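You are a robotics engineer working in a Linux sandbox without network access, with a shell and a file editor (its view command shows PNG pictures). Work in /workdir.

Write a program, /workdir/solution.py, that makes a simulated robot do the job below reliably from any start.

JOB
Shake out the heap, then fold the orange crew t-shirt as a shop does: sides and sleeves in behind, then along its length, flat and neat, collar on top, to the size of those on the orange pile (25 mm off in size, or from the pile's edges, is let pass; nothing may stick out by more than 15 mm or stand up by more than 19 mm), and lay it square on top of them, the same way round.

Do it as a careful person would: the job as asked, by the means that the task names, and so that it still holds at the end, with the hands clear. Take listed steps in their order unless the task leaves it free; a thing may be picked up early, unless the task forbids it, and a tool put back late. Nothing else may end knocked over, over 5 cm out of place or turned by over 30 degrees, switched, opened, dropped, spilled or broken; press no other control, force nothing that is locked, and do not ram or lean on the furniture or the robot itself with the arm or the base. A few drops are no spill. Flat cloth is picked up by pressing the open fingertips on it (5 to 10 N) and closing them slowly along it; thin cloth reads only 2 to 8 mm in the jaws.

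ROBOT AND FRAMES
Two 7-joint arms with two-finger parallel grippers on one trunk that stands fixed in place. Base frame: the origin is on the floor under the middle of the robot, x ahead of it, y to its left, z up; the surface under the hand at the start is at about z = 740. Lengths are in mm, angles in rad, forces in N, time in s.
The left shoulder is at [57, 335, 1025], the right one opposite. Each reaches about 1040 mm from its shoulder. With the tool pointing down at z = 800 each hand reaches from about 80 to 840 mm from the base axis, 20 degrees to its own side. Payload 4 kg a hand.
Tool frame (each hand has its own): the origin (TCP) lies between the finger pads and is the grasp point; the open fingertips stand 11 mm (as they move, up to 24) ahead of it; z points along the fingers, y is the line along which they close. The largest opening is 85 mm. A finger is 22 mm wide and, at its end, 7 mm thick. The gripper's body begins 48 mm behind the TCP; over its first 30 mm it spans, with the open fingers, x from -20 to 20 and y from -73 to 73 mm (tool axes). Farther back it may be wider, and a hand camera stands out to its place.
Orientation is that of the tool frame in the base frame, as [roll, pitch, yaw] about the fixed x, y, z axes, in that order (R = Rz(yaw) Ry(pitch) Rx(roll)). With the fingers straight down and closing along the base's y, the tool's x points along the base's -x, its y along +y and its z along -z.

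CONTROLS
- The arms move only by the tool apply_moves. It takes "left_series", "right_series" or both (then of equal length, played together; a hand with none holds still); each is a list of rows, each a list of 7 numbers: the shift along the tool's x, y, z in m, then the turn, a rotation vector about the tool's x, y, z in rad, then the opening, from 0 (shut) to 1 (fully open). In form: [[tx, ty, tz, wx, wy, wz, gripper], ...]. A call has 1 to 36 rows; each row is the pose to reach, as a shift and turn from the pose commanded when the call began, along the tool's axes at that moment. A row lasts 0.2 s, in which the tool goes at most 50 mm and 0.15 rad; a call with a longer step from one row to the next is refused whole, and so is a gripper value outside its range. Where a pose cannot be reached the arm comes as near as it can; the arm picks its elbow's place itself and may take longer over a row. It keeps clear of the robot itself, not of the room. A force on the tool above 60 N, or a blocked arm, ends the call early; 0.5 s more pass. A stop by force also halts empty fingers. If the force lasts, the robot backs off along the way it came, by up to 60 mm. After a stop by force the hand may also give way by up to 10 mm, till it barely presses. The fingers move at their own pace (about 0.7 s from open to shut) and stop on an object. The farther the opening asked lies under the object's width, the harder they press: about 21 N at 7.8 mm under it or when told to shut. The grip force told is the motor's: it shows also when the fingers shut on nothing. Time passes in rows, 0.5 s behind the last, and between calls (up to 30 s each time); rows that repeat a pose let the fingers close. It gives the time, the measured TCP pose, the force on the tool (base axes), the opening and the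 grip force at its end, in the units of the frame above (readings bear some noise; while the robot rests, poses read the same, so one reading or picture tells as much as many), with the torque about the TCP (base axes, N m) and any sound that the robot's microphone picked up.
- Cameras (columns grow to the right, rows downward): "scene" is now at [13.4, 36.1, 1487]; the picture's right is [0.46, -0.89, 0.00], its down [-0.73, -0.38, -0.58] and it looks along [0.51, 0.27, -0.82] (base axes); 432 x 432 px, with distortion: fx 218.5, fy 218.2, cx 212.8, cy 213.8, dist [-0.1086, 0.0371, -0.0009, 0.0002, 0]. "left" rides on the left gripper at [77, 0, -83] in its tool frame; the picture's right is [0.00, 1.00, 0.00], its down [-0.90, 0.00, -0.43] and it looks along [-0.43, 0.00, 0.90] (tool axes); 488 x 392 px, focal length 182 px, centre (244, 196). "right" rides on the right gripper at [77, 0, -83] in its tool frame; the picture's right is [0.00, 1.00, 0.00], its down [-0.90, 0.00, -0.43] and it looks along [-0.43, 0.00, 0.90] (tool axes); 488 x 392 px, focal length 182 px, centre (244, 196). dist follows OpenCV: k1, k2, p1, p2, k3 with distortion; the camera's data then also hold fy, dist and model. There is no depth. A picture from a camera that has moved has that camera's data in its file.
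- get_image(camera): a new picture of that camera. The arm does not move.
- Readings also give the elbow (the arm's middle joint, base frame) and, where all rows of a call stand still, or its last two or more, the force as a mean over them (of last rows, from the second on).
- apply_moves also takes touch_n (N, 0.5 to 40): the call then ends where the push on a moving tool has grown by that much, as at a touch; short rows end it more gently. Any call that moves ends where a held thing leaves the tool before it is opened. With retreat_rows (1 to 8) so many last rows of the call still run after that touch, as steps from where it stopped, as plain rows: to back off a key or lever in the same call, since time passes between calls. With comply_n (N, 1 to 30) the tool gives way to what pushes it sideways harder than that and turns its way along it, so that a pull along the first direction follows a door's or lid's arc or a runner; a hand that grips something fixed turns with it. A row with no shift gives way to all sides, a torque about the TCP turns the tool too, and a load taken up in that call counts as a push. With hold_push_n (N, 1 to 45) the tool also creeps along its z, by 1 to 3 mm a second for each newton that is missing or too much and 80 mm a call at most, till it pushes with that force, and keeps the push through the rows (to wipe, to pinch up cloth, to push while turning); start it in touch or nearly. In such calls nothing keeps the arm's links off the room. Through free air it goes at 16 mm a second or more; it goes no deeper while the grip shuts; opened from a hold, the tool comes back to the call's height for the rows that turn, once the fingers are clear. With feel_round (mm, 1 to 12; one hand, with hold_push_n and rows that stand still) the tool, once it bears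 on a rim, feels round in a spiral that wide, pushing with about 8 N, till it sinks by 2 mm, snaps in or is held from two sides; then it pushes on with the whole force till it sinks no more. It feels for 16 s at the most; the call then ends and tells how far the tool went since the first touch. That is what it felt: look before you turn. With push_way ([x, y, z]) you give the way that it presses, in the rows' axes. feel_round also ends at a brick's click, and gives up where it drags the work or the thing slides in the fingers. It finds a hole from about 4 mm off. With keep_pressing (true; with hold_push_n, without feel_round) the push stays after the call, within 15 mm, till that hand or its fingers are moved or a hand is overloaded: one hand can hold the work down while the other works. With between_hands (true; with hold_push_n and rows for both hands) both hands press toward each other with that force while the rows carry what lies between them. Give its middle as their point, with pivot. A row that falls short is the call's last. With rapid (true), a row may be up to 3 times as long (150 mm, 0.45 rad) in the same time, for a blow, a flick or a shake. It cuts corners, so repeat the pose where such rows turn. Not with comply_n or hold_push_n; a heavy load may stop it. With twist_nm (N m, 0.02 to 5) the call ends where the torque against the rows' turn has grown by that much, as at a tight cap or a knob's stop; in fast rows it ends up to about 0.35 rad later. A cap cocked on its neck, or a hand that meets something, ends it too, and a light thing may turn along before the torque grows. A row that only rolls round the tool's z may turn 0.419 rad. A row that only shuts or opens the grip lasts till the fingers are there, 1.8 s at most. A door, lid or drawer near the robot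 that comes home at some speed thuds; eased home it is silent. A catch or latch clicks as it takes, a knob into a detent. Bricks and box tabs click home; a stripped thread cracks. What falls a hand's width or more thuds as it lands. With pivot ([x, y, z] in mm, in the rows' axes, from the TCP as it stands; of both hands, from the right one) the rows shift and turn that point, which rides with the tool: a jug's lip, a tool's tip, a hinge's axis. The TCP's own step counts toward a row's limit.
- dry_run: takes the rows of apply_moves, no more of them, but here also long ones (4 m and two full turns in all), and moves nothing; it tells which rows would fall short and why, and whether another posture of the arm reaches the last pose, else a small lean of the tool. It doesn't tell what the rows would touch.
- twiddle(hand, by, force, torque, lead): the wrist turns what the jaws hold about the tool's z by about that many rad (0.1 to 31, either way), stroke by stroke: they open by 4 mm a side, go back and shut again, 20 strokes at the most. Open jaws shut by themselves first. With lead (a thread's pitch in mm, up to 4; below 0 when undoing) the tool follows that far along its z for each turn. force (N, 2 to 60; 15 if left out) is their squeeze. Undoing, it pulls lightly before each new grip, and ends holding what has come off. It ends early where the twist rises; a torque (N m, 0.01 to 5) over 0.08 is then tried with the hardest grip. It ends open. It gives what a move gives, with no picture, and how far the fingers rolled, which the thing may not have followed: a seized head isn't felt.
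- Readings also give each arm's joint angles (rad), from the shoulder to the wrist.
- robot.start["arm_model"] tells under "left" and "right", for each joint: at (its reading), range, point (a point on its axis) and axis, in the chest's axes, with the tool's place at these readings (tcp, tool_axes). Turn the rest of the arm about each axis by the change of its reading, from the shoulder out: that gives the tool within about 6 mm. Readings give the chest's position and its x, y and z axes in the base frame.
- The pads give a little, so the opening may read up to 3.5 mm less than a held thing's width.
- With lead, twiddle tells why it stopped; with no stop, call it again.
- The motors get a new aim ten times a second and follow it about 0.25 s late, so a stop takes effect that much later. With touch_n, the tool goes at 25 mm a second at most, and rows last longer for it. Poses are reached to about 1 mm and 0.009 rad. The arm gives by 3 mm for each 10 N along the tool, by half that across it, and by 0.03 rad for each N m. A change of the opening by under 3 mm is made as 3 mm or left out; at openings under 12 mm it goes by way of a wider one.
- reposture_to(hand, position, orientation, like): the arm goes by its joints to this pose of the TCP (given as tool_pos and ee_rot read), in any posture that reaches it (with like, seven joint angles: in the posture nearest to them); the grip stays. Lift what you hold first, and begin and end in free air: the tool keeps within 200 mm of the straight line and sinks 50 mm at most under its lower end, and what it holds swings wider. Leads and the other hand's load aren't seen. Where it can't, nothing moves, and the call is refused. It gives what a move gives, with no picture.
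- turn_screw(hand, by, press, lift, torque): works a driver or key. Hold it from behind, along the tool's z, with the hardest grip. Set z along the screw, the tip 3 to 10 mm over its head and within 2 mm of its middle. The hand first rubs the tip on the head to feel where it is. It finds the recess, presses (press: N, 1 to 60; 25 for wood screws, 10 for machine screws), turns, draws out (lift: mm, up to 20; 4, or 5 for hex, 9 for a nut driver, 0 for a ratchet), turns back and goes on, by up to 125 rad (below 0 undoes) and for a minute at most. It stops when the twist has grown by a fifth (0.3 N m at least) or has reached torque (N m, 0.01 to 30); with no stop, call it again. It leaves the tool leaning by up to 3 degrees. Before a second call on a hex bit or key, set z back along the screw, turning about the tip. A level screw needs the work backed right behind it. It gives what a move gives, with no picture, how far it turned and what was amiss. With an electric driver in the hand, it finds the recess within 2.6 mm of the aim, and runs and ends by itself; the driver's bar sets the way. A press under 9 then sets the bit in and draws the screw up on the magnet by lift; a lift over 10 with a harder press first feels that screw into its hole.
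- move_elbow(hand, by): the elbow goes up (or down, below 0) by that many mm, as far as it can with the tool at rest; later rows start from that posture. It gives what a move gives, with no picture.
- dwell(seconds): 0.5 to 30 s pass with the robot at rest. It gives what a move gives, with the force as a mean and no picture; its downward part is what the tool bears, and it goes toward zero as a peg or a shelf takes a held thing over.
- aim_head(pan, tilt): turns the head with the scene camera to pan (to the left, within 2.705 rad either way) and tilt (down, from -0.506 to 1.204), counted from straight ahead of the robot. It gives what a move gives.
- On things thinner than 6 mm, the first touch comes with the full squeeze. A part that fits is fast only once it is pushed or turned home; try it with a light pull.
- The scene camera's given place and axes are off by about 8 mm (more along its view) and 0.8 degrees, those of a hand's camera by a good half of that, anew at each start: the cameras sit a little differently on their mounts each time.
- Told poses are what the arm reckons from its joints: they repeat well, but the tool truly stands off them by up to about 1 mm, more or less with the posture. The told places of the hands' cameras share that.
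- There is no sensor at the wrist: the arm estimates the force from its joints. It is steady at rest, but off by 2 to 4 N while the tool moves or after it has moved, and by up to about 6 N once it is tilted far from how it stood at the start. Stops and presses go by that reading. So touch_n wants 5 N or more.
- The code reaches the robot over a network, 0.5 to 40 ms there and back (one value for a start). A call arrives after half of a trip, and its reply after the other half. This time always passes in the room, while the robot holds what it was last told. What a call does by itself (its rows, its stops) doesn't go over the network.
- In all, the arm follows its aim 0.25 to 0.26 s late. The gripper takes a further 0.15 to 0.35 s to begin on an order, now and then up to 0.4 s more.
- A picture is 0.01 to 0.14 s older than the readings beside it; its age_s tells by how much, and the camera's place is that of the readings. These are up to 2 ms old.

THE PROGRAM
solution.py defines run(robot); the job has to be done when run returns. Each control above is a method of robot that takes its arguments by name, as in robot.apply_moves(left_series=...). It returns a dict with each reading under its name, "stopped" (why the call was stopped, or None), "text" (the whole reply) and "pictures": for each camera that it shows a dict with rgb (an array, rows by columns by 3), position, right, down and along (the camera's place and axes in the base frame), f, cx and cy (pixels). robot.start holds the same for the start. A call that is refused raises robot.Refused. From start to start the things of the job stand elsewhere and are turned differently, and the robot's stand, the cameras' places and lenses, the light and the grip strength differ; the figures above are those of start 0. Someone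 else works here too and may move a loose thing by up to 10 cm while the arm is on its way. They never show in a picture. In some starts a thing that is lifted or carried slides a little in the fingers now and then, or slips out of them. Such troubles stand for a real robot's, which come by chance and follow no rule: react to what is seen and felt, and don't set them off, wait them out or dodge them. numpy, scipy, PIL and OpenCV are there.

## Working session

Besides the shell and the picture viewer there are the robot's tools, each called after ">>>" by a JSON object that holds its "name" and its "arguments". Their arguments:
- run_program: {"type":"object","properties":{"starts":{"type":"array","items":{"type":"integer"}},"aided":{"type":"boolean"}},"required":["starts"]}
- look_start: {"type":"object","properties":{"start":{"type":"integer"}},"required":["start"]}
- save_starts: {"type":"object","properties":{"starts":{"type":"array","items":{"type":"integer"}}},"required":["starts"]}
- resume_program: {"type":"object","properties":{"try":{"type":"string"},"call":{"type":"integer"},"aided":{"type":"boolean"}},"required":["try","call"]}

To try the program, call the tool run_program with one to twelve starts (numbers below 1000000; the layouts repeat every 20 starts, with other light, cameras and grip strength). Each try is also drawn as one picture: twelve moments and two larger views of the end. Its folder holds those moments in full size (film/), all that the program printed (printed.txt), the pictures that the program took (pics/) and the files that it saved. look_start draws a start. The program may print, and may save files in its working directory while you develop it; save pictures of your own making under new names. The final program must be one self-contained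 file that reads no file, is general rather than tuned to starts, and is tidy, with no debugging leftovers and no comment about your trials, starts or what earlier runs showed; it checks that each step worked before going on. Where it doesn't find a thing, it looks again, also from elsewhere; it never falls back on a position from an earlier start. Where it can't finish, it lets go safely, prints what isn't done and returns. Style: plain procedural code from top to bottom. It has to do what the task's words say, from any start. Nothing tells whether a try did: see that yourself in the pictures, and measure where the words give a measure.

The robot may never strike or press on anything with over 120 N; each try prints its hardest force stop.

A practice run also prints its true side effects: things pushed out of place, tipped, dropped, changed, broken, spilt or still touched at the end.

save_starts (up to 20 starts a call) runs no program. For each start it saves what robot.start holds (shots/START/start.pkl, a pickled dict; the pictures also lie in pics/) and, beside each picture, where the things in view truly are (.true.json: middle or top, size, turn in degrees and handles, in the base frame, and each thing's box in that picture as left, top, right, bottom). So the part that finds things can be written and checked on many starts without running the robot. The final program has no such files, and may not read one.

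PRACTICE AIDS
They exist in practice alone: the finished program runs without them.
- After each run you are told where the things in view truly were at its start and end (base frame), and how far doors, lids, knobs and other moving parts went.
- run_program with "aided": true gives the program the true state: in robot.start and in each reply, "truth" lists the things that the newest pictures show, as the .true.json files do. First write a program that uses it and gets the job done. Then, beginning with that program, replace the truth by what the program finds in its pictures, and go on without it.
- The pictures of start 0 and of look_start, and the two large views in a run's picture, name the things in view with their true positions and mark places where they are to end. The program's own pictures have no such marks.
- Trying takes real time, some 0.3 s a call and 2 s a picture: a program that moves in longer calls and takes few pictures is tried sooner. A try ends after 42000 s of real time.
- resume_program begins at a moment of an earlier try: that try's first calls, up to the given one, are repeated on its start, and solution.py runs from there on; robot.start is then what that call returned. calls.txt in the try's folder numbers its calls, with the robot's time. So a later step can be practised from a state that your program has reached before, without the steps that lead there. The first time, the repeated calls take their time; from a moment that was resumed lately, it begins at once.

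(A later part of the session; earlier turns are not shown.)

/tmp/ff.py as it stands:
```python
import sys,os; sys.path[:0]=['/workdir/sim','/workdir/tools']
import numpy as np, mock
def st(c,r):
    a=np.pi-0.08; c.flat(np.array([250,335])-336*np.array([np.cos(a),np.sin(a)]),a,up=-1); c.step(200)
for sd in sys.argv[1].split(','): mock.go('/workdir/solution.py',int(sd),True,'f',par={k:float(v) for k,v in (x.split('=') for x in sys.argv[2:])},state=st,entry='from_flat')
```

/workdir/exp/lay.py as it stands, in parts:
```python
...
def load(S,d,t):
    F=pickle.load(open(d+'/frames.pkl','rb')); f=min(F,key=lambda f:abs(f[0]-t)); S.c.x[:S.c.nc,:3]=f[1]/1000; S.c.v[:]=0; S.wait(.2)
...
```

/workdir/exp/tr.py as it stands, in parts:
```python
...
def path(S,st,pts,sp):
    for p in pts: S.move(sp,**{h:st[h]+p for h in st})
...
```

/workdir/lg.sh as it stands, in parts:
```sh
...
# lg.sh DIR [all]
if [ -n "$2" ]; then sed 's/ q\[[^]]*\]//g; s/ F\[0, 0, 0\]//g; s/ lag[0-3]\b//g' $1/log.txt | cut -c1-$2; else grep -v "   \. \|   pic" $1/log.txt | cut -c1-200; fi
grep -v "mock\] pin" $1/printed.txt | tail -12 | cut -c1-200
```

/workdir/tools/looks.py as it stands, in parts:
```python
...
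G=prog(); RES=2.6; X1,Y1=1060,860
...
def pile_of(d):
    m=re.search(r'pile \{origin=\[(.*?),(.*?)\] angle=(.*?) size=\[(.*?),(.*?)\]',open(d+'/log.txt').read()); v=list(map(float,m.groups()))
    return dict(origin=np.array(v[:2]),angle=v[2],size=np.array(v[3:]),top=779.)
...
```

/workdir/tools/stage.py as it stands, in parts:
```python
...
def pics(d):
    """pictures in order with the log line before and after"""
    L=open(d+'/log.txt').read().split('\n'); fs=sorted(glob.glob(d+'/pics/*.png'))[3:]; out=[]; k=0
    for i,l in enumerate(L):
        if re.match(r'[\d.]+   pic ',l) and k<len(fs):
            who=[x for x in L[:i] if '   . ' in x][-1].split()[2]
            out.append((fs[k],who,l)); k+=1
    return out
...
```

View /workdir/view/t2.png

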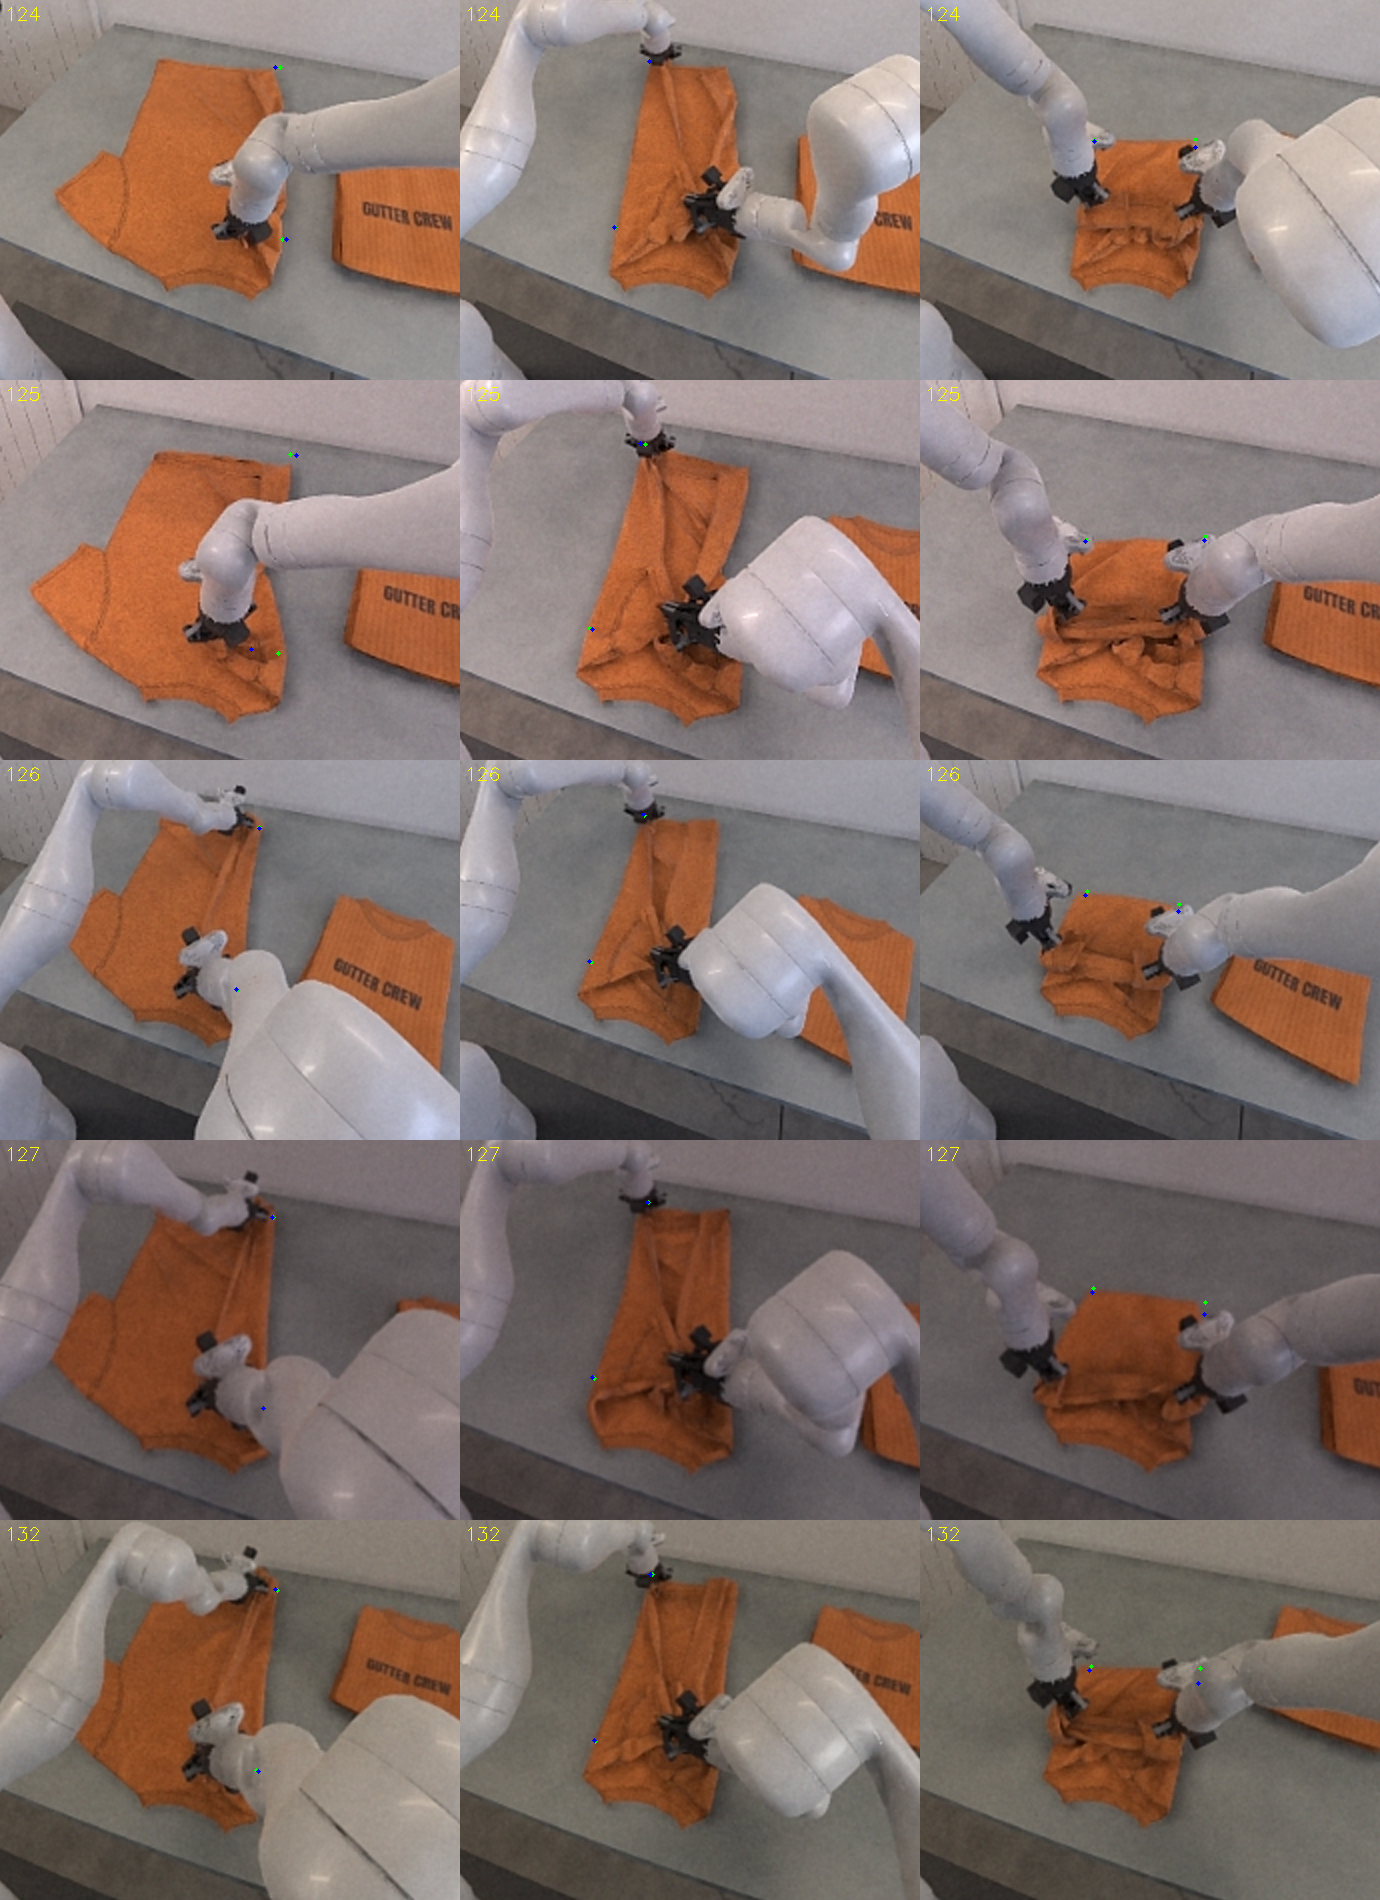

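```bash
cd /workdir; for k in 124 125 126 127 128 132 133 134; do echo "== $k"; grep -E "pinch|SETBACK" runs/011_start$k/log.txt | sed 's/ q\[[^]]*\]//g; s/ lag[0-3]\b//g; s/press_and_shut<pinch//' | tail -7 | cut -c1-130; done; cat tools/ff.py; cat loc.sh
```

```text
== 124
94.0   .  3 | l [856,501,793] F[0, 0, 1] w3.2 | r [373,493,790] F[0, -1, 3] w4.3 
105.6 pinch {left=[879,390] right=[930,186]} 50
110.4   .  9 | l [868,391,769] F[1, 0, 1] w49.9 | r [914,175,766] F[-2, 0, 1] w50.5 
113.1   .  3 | l [867,390,795] F[0, 0, 0] w4.1 | r [913,172,790] F[-3, -1, 2] w2.0 
133.1 pinch {left=[581,302] right=[630,88]} 64
135.9   .  8 | l [582,307,769] F[0, 2, 1] w64.1 | r [632,82,770] F[0, -2, 3] w64.1 
138.0   .  3 | l [582,308,796] F[1, -1, 0] w6.7 | r [632,80,797] F[2, -1, 2] w3.2 
== 125
101.1   .  3 | l [843,463,793] F[2, 0, -1] w4.1 | r [402,511,786] F[0, -2, 0] w3.2 
124.2 pinch {left=[878,390] right=[888,178]} 50
128.3   .  9 | l [867,391,769] F[2, 0, 2] w50.0 | r [871,169,763] F[0, -2, 3] w49.6 
135.0   .  3 | l [866,391,793] F[0, 0, 1] w6.0 | r [869,168,789] F[-1, -1, -1] w3.2 
145.3 pinch {left=[573,319] right=[613,102]} 64
148.2   .  8 | l [574,323,766] F[1, 0, 4] w64.4 | r [613,97,766] F[-2, -1, 1] w63.9 
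154.1   .  3 | l [573,325,793] F[2, -1, -1] w7.1 | r [613,95,791] F[-3, -1, -1] w1.2 
== 126
136.8   .  4 | l [845,421,792] F[-2, 0, 2] w0.0 | r [883,160,788] F[-2, 0, 1] w0.0 
136.8 pinch {left=[842,412] right=[886,175]} 66
138.2   .  4 | l [836,412,767] F[-1, 0, 5] w66.4 lag4 | r [873,168,764] F[-2, 0, 0] w65.6 
140.9   .  4 | l [833,412,793] F[-2, 0, 0] w2.4 | r [870,166,789] F[-2, 0, 0] w2.4 
149.5 pinch {left=[553,347] right=[581,128]} 64
152.2   .  8 | l [555,350,769] F[0, 0, 3] w64.4 | r [583,125,770] F[-1, 1, 2] w64.8 
155.3   .  4 | l [554,352,797] F[0, 0, 2] w7.6 | r [583,123,797] F[0, 0, 0] w8.0 
== 127
81.1   .  4 | l [852,468,790] F[0, -1, 0] w4.5 lag4 | r [418,509,785] F[0, 0, 2] w2.9 
102.9 pinch {left=[870,429] right=[926,179]} 50
107.1   .  9 | l [862,431,772] F[-4, 0, 7] w50.9 lag6 | r [910,170,764] F[-1, 0, 2] w50.4 
109.6   .  4 | l [858,431,792] F[1, 2, 0] w1.9 lag4 | r [908,169,788] F[-1, 0, 1] w1.9 
119.1 pinch {left=[590,313] right=[616,94]} 64
122.0   .  8 | l [592,320,765] F[0, 1, 5] w64.8 | r [618,89,766] F[0, 0, 0] w64.0 
124.9   .  4 | l [593,320,792] F[0, 0, 2] w7.2 | r [618,88,793] F[0, -1, 0] w4.0 
== 128
22.4 pinch {left=[610,295]} 50
25.0   .  8 | l [613,295,765] F[1, 0, 5] w50.8 lag4 
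29.1   .  4 | l [611,295,789] F[1, 1, 0] w3.3 
50.4 pinch {left=[474,419]} 40
53.3   .  9 | l [474,424,767] F[-1, -2, 2] w39.9 lag5 
59.4   .  4 | l [474,423,790] F[0, 0, 0] w4.3 lag4 
75.5 SETBACK a side does not lie out for folding
== 132
100.2   .  3 | l [860,434,792] F[-1, -2, 0] w4.4 lag4 | r [441,504,786] F[1, -1, 0] w3.6 
124.4 pinch {left=[895,369] right=[926,162]} 50
127.9   .  9 | l [883,365,769] F[0, -2, 0] w50.4 lag4 | r [911,154,769] F[1, 1, 4] w50.4 lag4 
131.0   .  3 | l [881,365,793] F[0, -3, 0] w6.4 lag4 | r [909,152,792] F[1, 2, 1] w2.8 
138.6 pinch {left=[587,293] right=[615,135]} 64
142.4   .  8 | l [588,294,770] F[1, 1, 1] w64.0 | r [616,128,772] F[1, 0, 2] w63.6 
144.8   .  3 | l [588,296,797] F[1, 2, 0] w6.4 | r [617,126,798] F[1, 0, 0] w6.4 
== 133
30.2 pinch {left=[506,201]} 50
32.4   .  8 | l [506,201,763] F[3, 0, 3] w50.0 
35.1   .  3 | l [505,201,789] F[0, 3, -2] w4.4 
55.9 pinch {left=[490,433]} 40
59.2   .  9 | l [492,433,768] F[2, 0, 0] w40.4 
61.3   .  3 | l [492,433,791] F[2, 0, -2] w4.4 
79.5 SETBACK a side does not lie out for folding
== 134
36.9 pinch {left=[538,231]} 50
40.4   .  8 | l [538,230,765] F[-2, 1, 8] w49.6 
42.8   .  3 | l [536,231,789] F[-2, 1, -2] w4.8 
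62.0 pinch {left=[478,427]} 40
65.8   .  9 | l [479,428,769] F[-2, 2, 2] w40.0 
72.9   .  3 | l [479,429,794] F[-2, 0, -1] w3.3 
97.8 SETBACK a side does not lie out for folding
import sys,os; sys.path[:0]=['/workdir/sim','/workdir/tools']
import numpy as np, mock
def st(c,r):
    a=np.pi+0.12; c.flat(np.array([930,310])+336*np.array([np.cos(a),np.sin(a)]),a,up=-1); c.step(200)
for sd in sys.argv[1].split(','): mock.go('/workdir/solution.py',int(sd),True,'f',par={k:float(v) for k,v in (x.split('=') for x in sys.argv[2:])},state=st,entry='from_flat')
#!/bin/bash
# loc.sh seedsA seedsB args...
export OMP_NUM_THREADS=1 OPENBLAS_NUM_THREADS=1; cd /workdir; cp solution.py /tmp/sol_$$.py
A=$1; B=$2; shift 2
python3 sim/mock.py /tmp/sol_$$.py $A "$@" & python3 sim/mock.py /tmp/sol_$$.py $B "$@"; wait
```

```bash
cd /workdir; python3 - <<'E'
import numpy as np
for r in (720,760,800,850,880,910,940,960,980,1000):
    out=[]
    for S in (660,690,705,715,722):
        for lean in np.arange(0,1.2,0.01):
            h=r-333*np.sin(lean); z=743+11*np.sin(lean)+333*np.cos(lean)-1025; s=np.hypot(h,z)
            if s<=S: break
        q4=np.arccos(np.clip((s*s-421**2-314**2)/(2*421*314),-1,1)); fore=np.arctan2(z,h)-np.arcsin(421*np.sin(q4)/s)
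        out.append('%d: lean %.2f q4 %.2f q6 %5.2f'%(S,lean,q4,fore+np.pi/2-lean))
    print(r,' | '.join(out))
E
grep -h "press_and_shut" runs/011_start12[4-7]/log.txt | grep -oE "[lr] \[[89][0-9]{2},[0-9]+,7[67][0-9]\][^|]*" | cut -c1-110 | head -12
```

```text
720 660: lean 0.19 q4 0.93 q6  0.91 | 690: lean 0.10 q4 0.72 q6  1.13 | 705: lean 0.06 q4 0.61 q6  1.23 | 715: lean 0.03 q4 0.51 q6  1.32 | 722: lean 0.00 q4 0.38 q6  1.42
760 660: lean 0.31 q4 0.92 q6  0.78 | 690: lean 0.22 q4 0.72 q6  1.00 | 705: lean 0.18 q4 0.61 q6  1.11 | 715: lean 0.15 q4 0.51 q6  1.20 | 722: lean 0.12 q4 0.38 q6  1.30
800 660: lean 0.44 q4 0.93 q6  0.63 | 690: lean 0.34 q4 0.71 q6  0.87 | 705: lean 0.30 q4 0.60 q6  0.98 | 715: lean 0.27 q4 0.50 q6  1.07 | 722: lean 0.25 q4 0.42 q6  1.14
850 660: lean 0.61 q4 0.93 q6  0.42 | 690: lean 0.51 q4 0.73 q6  0.66 | 705: lean 0.46 q4 0.60 q6  0.79 | 715: lean 0.42 q4 0.48 q6  0.91 | 722: lean 0.40 q4 0.40 q6  0.98
880 660: lean 0.73 q4 0.93 q6  0.26 | 690: lean 0.61 q4 0.72 q6  0.54 | 705: lean 0.56 q4 0.60 q6  0.68 | 715: lean 0.52 q4 0.48 q6  0.79 | 722: lean 0.50 q4 0.40 q6  0.86
910 660: lean 0.87 q4 0.93 q6  0.07 | 690: lean 0.73 q4 0.72 q6  0.39 | 705: lean 0.67 q4 0.60 q6  0.54 | 715: lean 0.63 q4 0.49 q6  0.65 | 722: lean 0.60 q4 0.38 q6  0.75
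940 660: lean 1.05 q4 0.92 q6 -0.18 | 690: lean 0.86 q4 0.71 q6  0.22 | 705: lean 0.79 q4 0.58 q6  0.39 | 715: lean 0.75 q4 0.49 q6  0.50 | 722: lean 0.72 q4 0.40 q6  0.59
960 660: lean 1.19 q4 0.87 q6 -0.35 | 690: lean 0.98 q4 0.72 q6  0.05 | 705: lean 0.89 q4 0.59 q6  0.25 | 715: lean 0.84 q4 0.49 q6  0.38 | 722: lean 0.81 q4 0.41 q6  0.47
980 660: lean 1.19 q4 0.74 q6 -0.26 | 690: lean 1.15 q4 0.71 q6 -0.19 | 705: lean 1.01 q4 0.58 q6  0.09 | 715: lean 0.95 q4 0.49 q6  0.23 | 722: lean 0.91 q4 0.40 q6  0.33
1000 660: lean 1.19 q4 0.56 q6 -0.15 | 690: lean 1.19 q4 0.56 q6 -0.15 | 705: lean 1.19 q4 0.56 q6 -0.15 | 715: lean 1.09 q4 0.48 q6  0.04 | 722: lean 1.03 q4 0.39 q6  0.18
l [857,501,767] F[2, 0, 4] w40.0 lag2 q[-0.3, 1.2, -0.3, 1.0, 0.6, 0.4, -0.4] 
l [868,391,769] F[1, 0, 1] w49.9 lag2 q[-0.2, 1.2, -0.2, 1.0, 0.4, 0.4, -0.2] 
r [914,175,766] F[-2, 0, 1] w50.5 lag2 q[0.6, 1.6, 1.0, 0.2, 1.8, -0.3, -2.8] 
l [845,463,768] F[2, 0, 7] w40.5 lag3 q[-0.4, 1.2, -0.6, 1.0, 0.8, 0.6, -0.5] 
l [867,391,769] F[2, 0, 2] w50.0 lag2 q[-0.3, 1.2, -0.5, 1.0, 0.8, 0.5, -0.5] 
r [871,169,763] F[0, -2, 3] w49.6 lag3 q[0.5, 1.4, -0.0, 0.7, -0.1, -0.0, 0.1] 
l [842,471,768] F[1, 0, 3] w40.0 lag2 q[-0.4, 1.2, -0.4, 1.0, 0.7, 0.6, -0.4] 
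l [842,471,768] F[1, 0, 3] w40.0 lag2 q[-0.4, 1.2, -0.4, 1.0, 0.7, 0.6, -0.4] 
l [847,421,768] F[-2, 0, 1] w50.0 lag2 q[-0.3, 1.2, -0.4, 1.0, 0.6, 0.6, -0.3] 
r [886,161,765] F[-2, -1, 1] w50.4 lag2 q[0.5, 1.5, -0.0, 0.6, -0.1, 0.0, 0.1] 
l [836,412,767] F[-1, 0, 5] w66.4 lag4 q[-0.2, 1.1, -0.3, 1.1, 0.6, 0.5, -0.3] 
r [873,168,764] F[-2, 0, 0] w65.6 lag3 q[0.6, 1.4, 0.0, 0.7, -0.1, -0.0, 0.1] 
```

```bash
cd /workdir; for k in 126 132; do echo "== $k"; grep -A200 crease runs/011_start$k/log.txt | grep -E "   \. |repose|REF" | sed 's/ F\[[^]]*\]//g; s/ lag[0-3]\b//g; s/press_and_shut<//; s/, /,/g; s/ w[0-9.]*//g' | head -22 | cut -c1-170; done; cat tools/clr.py | head -30
```

```text
== 126
76.7   . pinch 9 | l [465,448,770] q[-0.2,0.7,0.2,1.9,-0.2,0.5,-1.1] 
82.8   . pinch 4 | l [465,448,795] q[-0.2,0.6,0.2,1.9,-0.2,0.6,-1.1] 
87.4   . swing_over<open_flap 20 | l [908,99,780] q[0.3,1.2,0.1,1.1,0.5,-0.1,-0.5] 
88.2   . fold_right_side<fold_and_lay 1 | r [418,-44,841] lag4 q[0.5,0.6,-0.2,1.8,0.2,0.8,-1.4] 
91.2   . swing_over<fold_right_side 11 | l [897,219,788] q[0.0,1.1,-0.1,1.2,0.6,-0.2,-0.4] | r [378,189,791] lag9 q[1.5,0.9,0.6,2.0,0.9,-0.4,-1.3] 
92.0   . release<fold_right_side 1 | l [897,219,776] q[0.0,1.2,-0.1,1.2,0.6,-0.2,-0.4] | r [379,190,782] q[1.5,0.9,0.7,2.0,0.8,-0.4,-1.2] 
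95.4   . let_go<release 4 | l [894,256,877] q[-0.2,1.0,-0.4,1.3,0.8,0.0,-0.4] | r [366,229,878] lag7 q[1.2,0.6,0.0,1.8,1.0,0.1,-1.2] 
99.7   . look<fold_and_lay 7 | l [357,379,1295] q[-1.1,-0.2,-0.5,1.3,-0.3,1.8,0.5] | r [371,39,1192] q[0.4,0.1,-0.6,1.3,0.2,1.3,-0.3] 
103.7   . pinch 9 | l [842,471,768] q[-0.4,1.2,-0.4,1.0,0.7,0.6,-0.4] | r [395,541,762] lag13 q[1.3,1.4,0.3,0.8,0.7,-0.2,-1.0] 
104.7   . pinch 2 | l [842,471,768] q[-0.4,1.2,-0.4,1.0,0.7,0.6,-0.4] | r [406,538,762] q[1.3,1.4,0.3,0.8,0.7,-0.2,-1.0] 
109.0   . pinch 4 | l [842,471,793] q[-0.4,1.1,-0.4,1.0,0.6,0.6,-0.4] | r [406,536,787] q[1.3,1.3,0.2,0.9,0.7,-0.1,-1.0] 
112.5   . swing_over<fold_left_side 11 | l [845,388,793] q[-0.2,1.1,-0.4,1.0,0.6,0.6,-0.5] | r [423,195,786] q[1.2,1.1,0.5,2.1,0.5,-1.1,-0.5] 
113.3   . release<fold_left_side 1 | l [846,388,783] q[-0.2,1.1,-0.4,1.0,0.7,0.6,-0.5] | r [423,196,776] q[1.2,1.1,0.5,2.1,0.5,-1.2,-0.5] 
115.6   . let_go<release 4 | l [847,350,882] q[-0.2,1.0,-0.4,1.0,0.6,0.8,-0.5] | r [425,158,876] q[1.2,0.8,0.6,2.2,0.7,-1.1,-0.6] 
120.9   . look<fold_and_lay 6 | l [357,380,1295] q[-0.9,-0.2,-0.4,1.3,-0.3,1.7,0.4] | r [371,38,1193] q[2.0,0.3,1.5,1.4,2.8,-1.3,-3.0] 
130.8 repose right [1.06,0.10,0.16,1.37,0.07,1.26,-0.21] [373,36,1192]
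134.7   . pinch 9 | l [847,421,768] q[-0.3,1.2,-0.4,1.0,0.6,0.6,-0.3] | r [886,161,765] q[0.5,1.5,-0.0,0.6,-0.1,0.0,0.1] 
136.8   . pinch 4 | l [845,421,792] q[-0.3,1.1,-0.4,1.0,0.6,0.6,-0.3] | r [883,160,788] q[0.5,1.4,-0.0,0.7,-0.1,0.0,0.1] 
138.2   . pinch 4 | l [836,412,767] lag4 q[-0.2,1.1,-0.3,1.1,0.6,0.5,-0.3] | r [873,168,764] q[0.6,1.4,0.0,0.7,-0.1,-0.0,0.1] 
140.9   . pinch 4 | l [833,412,793] q[-0.3,1.1,-0.4,1.1,0.5,0.6,-0.3] | r [870,166,789] q[0.6,1.4,0.0,0.7,-0.1,-0.0,0.1] 
144.5   . swing_over<fold_length 11 | l [393,355,805] q[-0.5,0.5,-0.5,2.3,0.6,0.4,-0.1] | r [416,93,807] q[1.0,0.7,0.1,1.9,0.0,0.2,-0.2] 
145.3   . release<fold_length 1 | l [393,355,788] q[-0.4,0.5,-0.4,2.3,0.6,0.3,-0.1] | r [416,92,790] q[1.0,0.7,0.1,1.9,0.0,0.1,-0.2] 
== 132
61.1   . pinch 9 | l [485,430,768] q[-0.1,0.7,0.2,1.9,-0.3,0.6,-1.1] 
67.0   . pinch 3 | l [485,429,792] q[-0.1,0.7,0.2,1.9,-0.2,0.6,-1.1] 
71.5   . swing_over<open_flap 20 | l [930,85,780] lag5 q[0.4,1.3,0.3,1.0,0.5,-0.3,-0.7] 
72.2   . fold_right_side<fold_and_lay 1 | r [446,-62,841] q[0.5,0.6,-0.1,1.7,0.1,0.8,-1.3] 
75.1   . swing_over<fold_right_side 11 | l [917,201,787] q[0.2,1.2,0.2,1.2,0.6,-0.4,-0.7] | r [403,174,793] lag7 q[1.4,0.8,0.5,2.0,0.8,-0.3,-1.1] 
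75.8   . spread_out<release 1 | l [918,201,774] q[0.2,1.2,0.2,1.2,0.6,-0.4,-0.7] | r [404,175,780] lag9 q[1.4,0.9,0.5,2.0,0.7,-0.4,-1.0] 
77.8   . spread_out<release 4 | l [921,202,872] lag4 q[0.1,1.1,0.1,1.2,0.8,-0.3,-0.8] | r [389,179,870] lag9 q[1.2,0.6,0.2,1.9,0.9,-0.1,-1.1] 
83.1   . look<fold_and_lay 7 | l [356,380,1295] q[-2.3,0.3,-2.4,1.3,0.2,1.7,-0.1] | r [372,37,1193] q[0.5,0.1,-0.5,1.3,0.2,1.3,-0.3] 
90.5 repose left [0.04,-0.21,0.19,1.29,-0.01,1.71,0.15] [357,380,1295]
93.6   . pinch 9 | l [862,434,769] lag5 q[-0.1,1.1,0.1,1.0,-0.3,0.4,0.2] | r [442,506,763] q[1.3,1.4,0.4,0.9,0.6,-0.2,-0.9] 
100.2   . pinch 3 | l [860,434,792] lag4 q[-0.1,1.1,0.2,1.0,-0.3,0.5,0.2] | r [441,504,786] q[1.3,1.3,0.3,1.0,0.6,-0.2,-0.9] 
103.7   . swing_over<fold_left_side 11 | l [864,370,792] lag4 q[0.1,1.1,0.2,1.0,-0.3,0.5,0.1] | r [463,188,788] q[1.1,1.1,0.5,2.0,0.5,-1.1,-0.5] 
104.4   . spread_out<release 1 | l [865,369,780] lag5 q[0.1,1.1,0.2,1.1,-0.3,0.4,0.1] | r [464,188,773] q[1.1,1.1,0.5,2.0,0.5,-1.1,-0.5] 
107.3   . spread_out<release 4 | l [865,371,876] q[0.1,1.0,0.2,1.0,-0.3,0.6,0.1] | r [464,188,869] q[1.1,0.8,0.5,2.0,0.6,-0.9,-0.6] 
112.3   . look<fold_and_lay 7 | l [356,380,1295] q[0.2,-0.2,0.3,1.3,0.0,1.7,0.1] | r [373,38,1192] q[2.0,0.2,1.4,1.4,2.9,-1.3,-3.1] 
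124.4 repose right [1.01,0.11,0.11,1.36,0.07,1.26,-0.21] [373,36,1192]
127.9   . pinch 9 | l [883,365,769] lag4 q[0.0,1.1,0.1,1.0,-0.4,0.3,0.3] | r [911,154,769] lag4 q[0.5,1.5,0.0,0.4,-0.1,0.1,0.1] 
131.0   . pinch 3 | l [881,365,793] lag4 q[0.0,1.1,0.2,1.0,-0.4,0.4,0.3] | r [909,152,792] q[0.5,1.5,0.0,0.5,-0.1,0.1,0.1] 
133.7   . swing_over<fold_length 11 | l [452,308,806] q[0.1,0.5,0.1,2.1,-0.2,0.4,0.6] | r [474,96,809] q[0.8,0.7,0.0,1.8,0.0,0.3,-0.1] 
134.5   . spread_out<release 1 | l [452,308,786] q[0.1,0.6,0.1,2.1,-0.2,0.3,0.6] | r [473,97,790] lag5 q[0.8,0.8,0.0,1.8,0.0,0.2,-0.1] 
136.6   . spread_out<release 4 | l [453,309,882] q[0.1,0.4,0.2,2.0,-0.2,0.7,0.5] | r [474,95,885] q[0.9,0.6,0.1,1.7,-0.0,0.5,-0.0] 
138.6   . look<fold_and_lay 5 | l [357,380,1295] q[0.1,-0.2,0.3,1.3,0.0,1.7,0.1] | r [372,37,1194] q[1.0,0.1,0.1,1.4,0.1,1.3,-0.2] 
import sys,pickle; sys.path[:0]=['/workdir/sim']
import kin, numpy as np
fr=pickle.load(open(sys.argv[1]+'/frames.pkl','rb'))
print(' '.join('%.1f:%d'%(t,kin.clearance(a['left'][0],a['right'][0])['arms']) for t,X,a in fr if kin.clearance(a['left'][0],a['right'][0])['arms']<70))
```

```bash
cd /workdir; cat > tools/t3.py <<'E'
import sys,glob,re,os; sys.path[:0]=['/workdir/tools','/workdir/sim']
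import numpy as np, cv2, vz
from stage import pics
from looks import G,pile_of
for d in sys.argv[1:]:
    P=pics(d); st=G['state']; st['pile']=pile_of(d); st['head']={}
    f,w,l=[x for x in P if re.search('look<shake',x[1]) and x[0].endswith('left.png')][-1]
    sh=G['shirt_in']([G['prepared'](vz.load(f),'left')]); fit=G['fit_pattern'](sh)
    oc=np.array(eval(re.search(r'own_corners=(\[\[.*?\]\])',l).group(1)))[:,:2]; nk=np.array(eval(re.search(r'neck=(\[.*?\])',l).group(1)))[:2]
    print(d[-3:],'neck',G['unplaced'](fit,nk).round(),'sleeve',G['unplaced'](fit,oc[3]).round(),'hem',G['unplaced'](fit,oc[0]).round(),'flap',G['unplaced'](fit,oc[1]).round())
E
python3 tools/t3.py runs/011_start1{24,25,26,27,28,31,32,33,34,35}
```

```text
124 neck [ -5. 664.] sleeve [351. 536.] hem [229.  44.] flap [196. 446.]
125 neck [  2. 657.] sleeve [350. 539.] hem [233.  31.] flap [237. 449.]
126 neck [ -4. 656.] sleeve [346. 530.] hem [270.  83.] flap [241. 478.]
127 neck [  1. 661.] sleeve [351. 540.] hem [229.  14.] flap [246. 485.]
128 neck [-11. 654.] sleeve [346. 534.] hem [224.  51.] flap [206. 455.]
131 neck [ -5. 660.] sleeve [341. 536.] hem [274.  63.] flap [227. 482.]
132 neck [  5. 661.] sleeve [353. 536.] hem [268.  51.] flap [237. 471.]
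133 neck [ -3. 666.] sleeve [344. 531.] hem [238.  30.] flap [232. 506.]
134 neck [ -3. 650.] sleeve [350. 535.] hem [222.  45.] flap [233. 450.]
135 neck [  2. 655.] sleeve [360. 530.] hem [268.  51.] flap [219. 471.]
```

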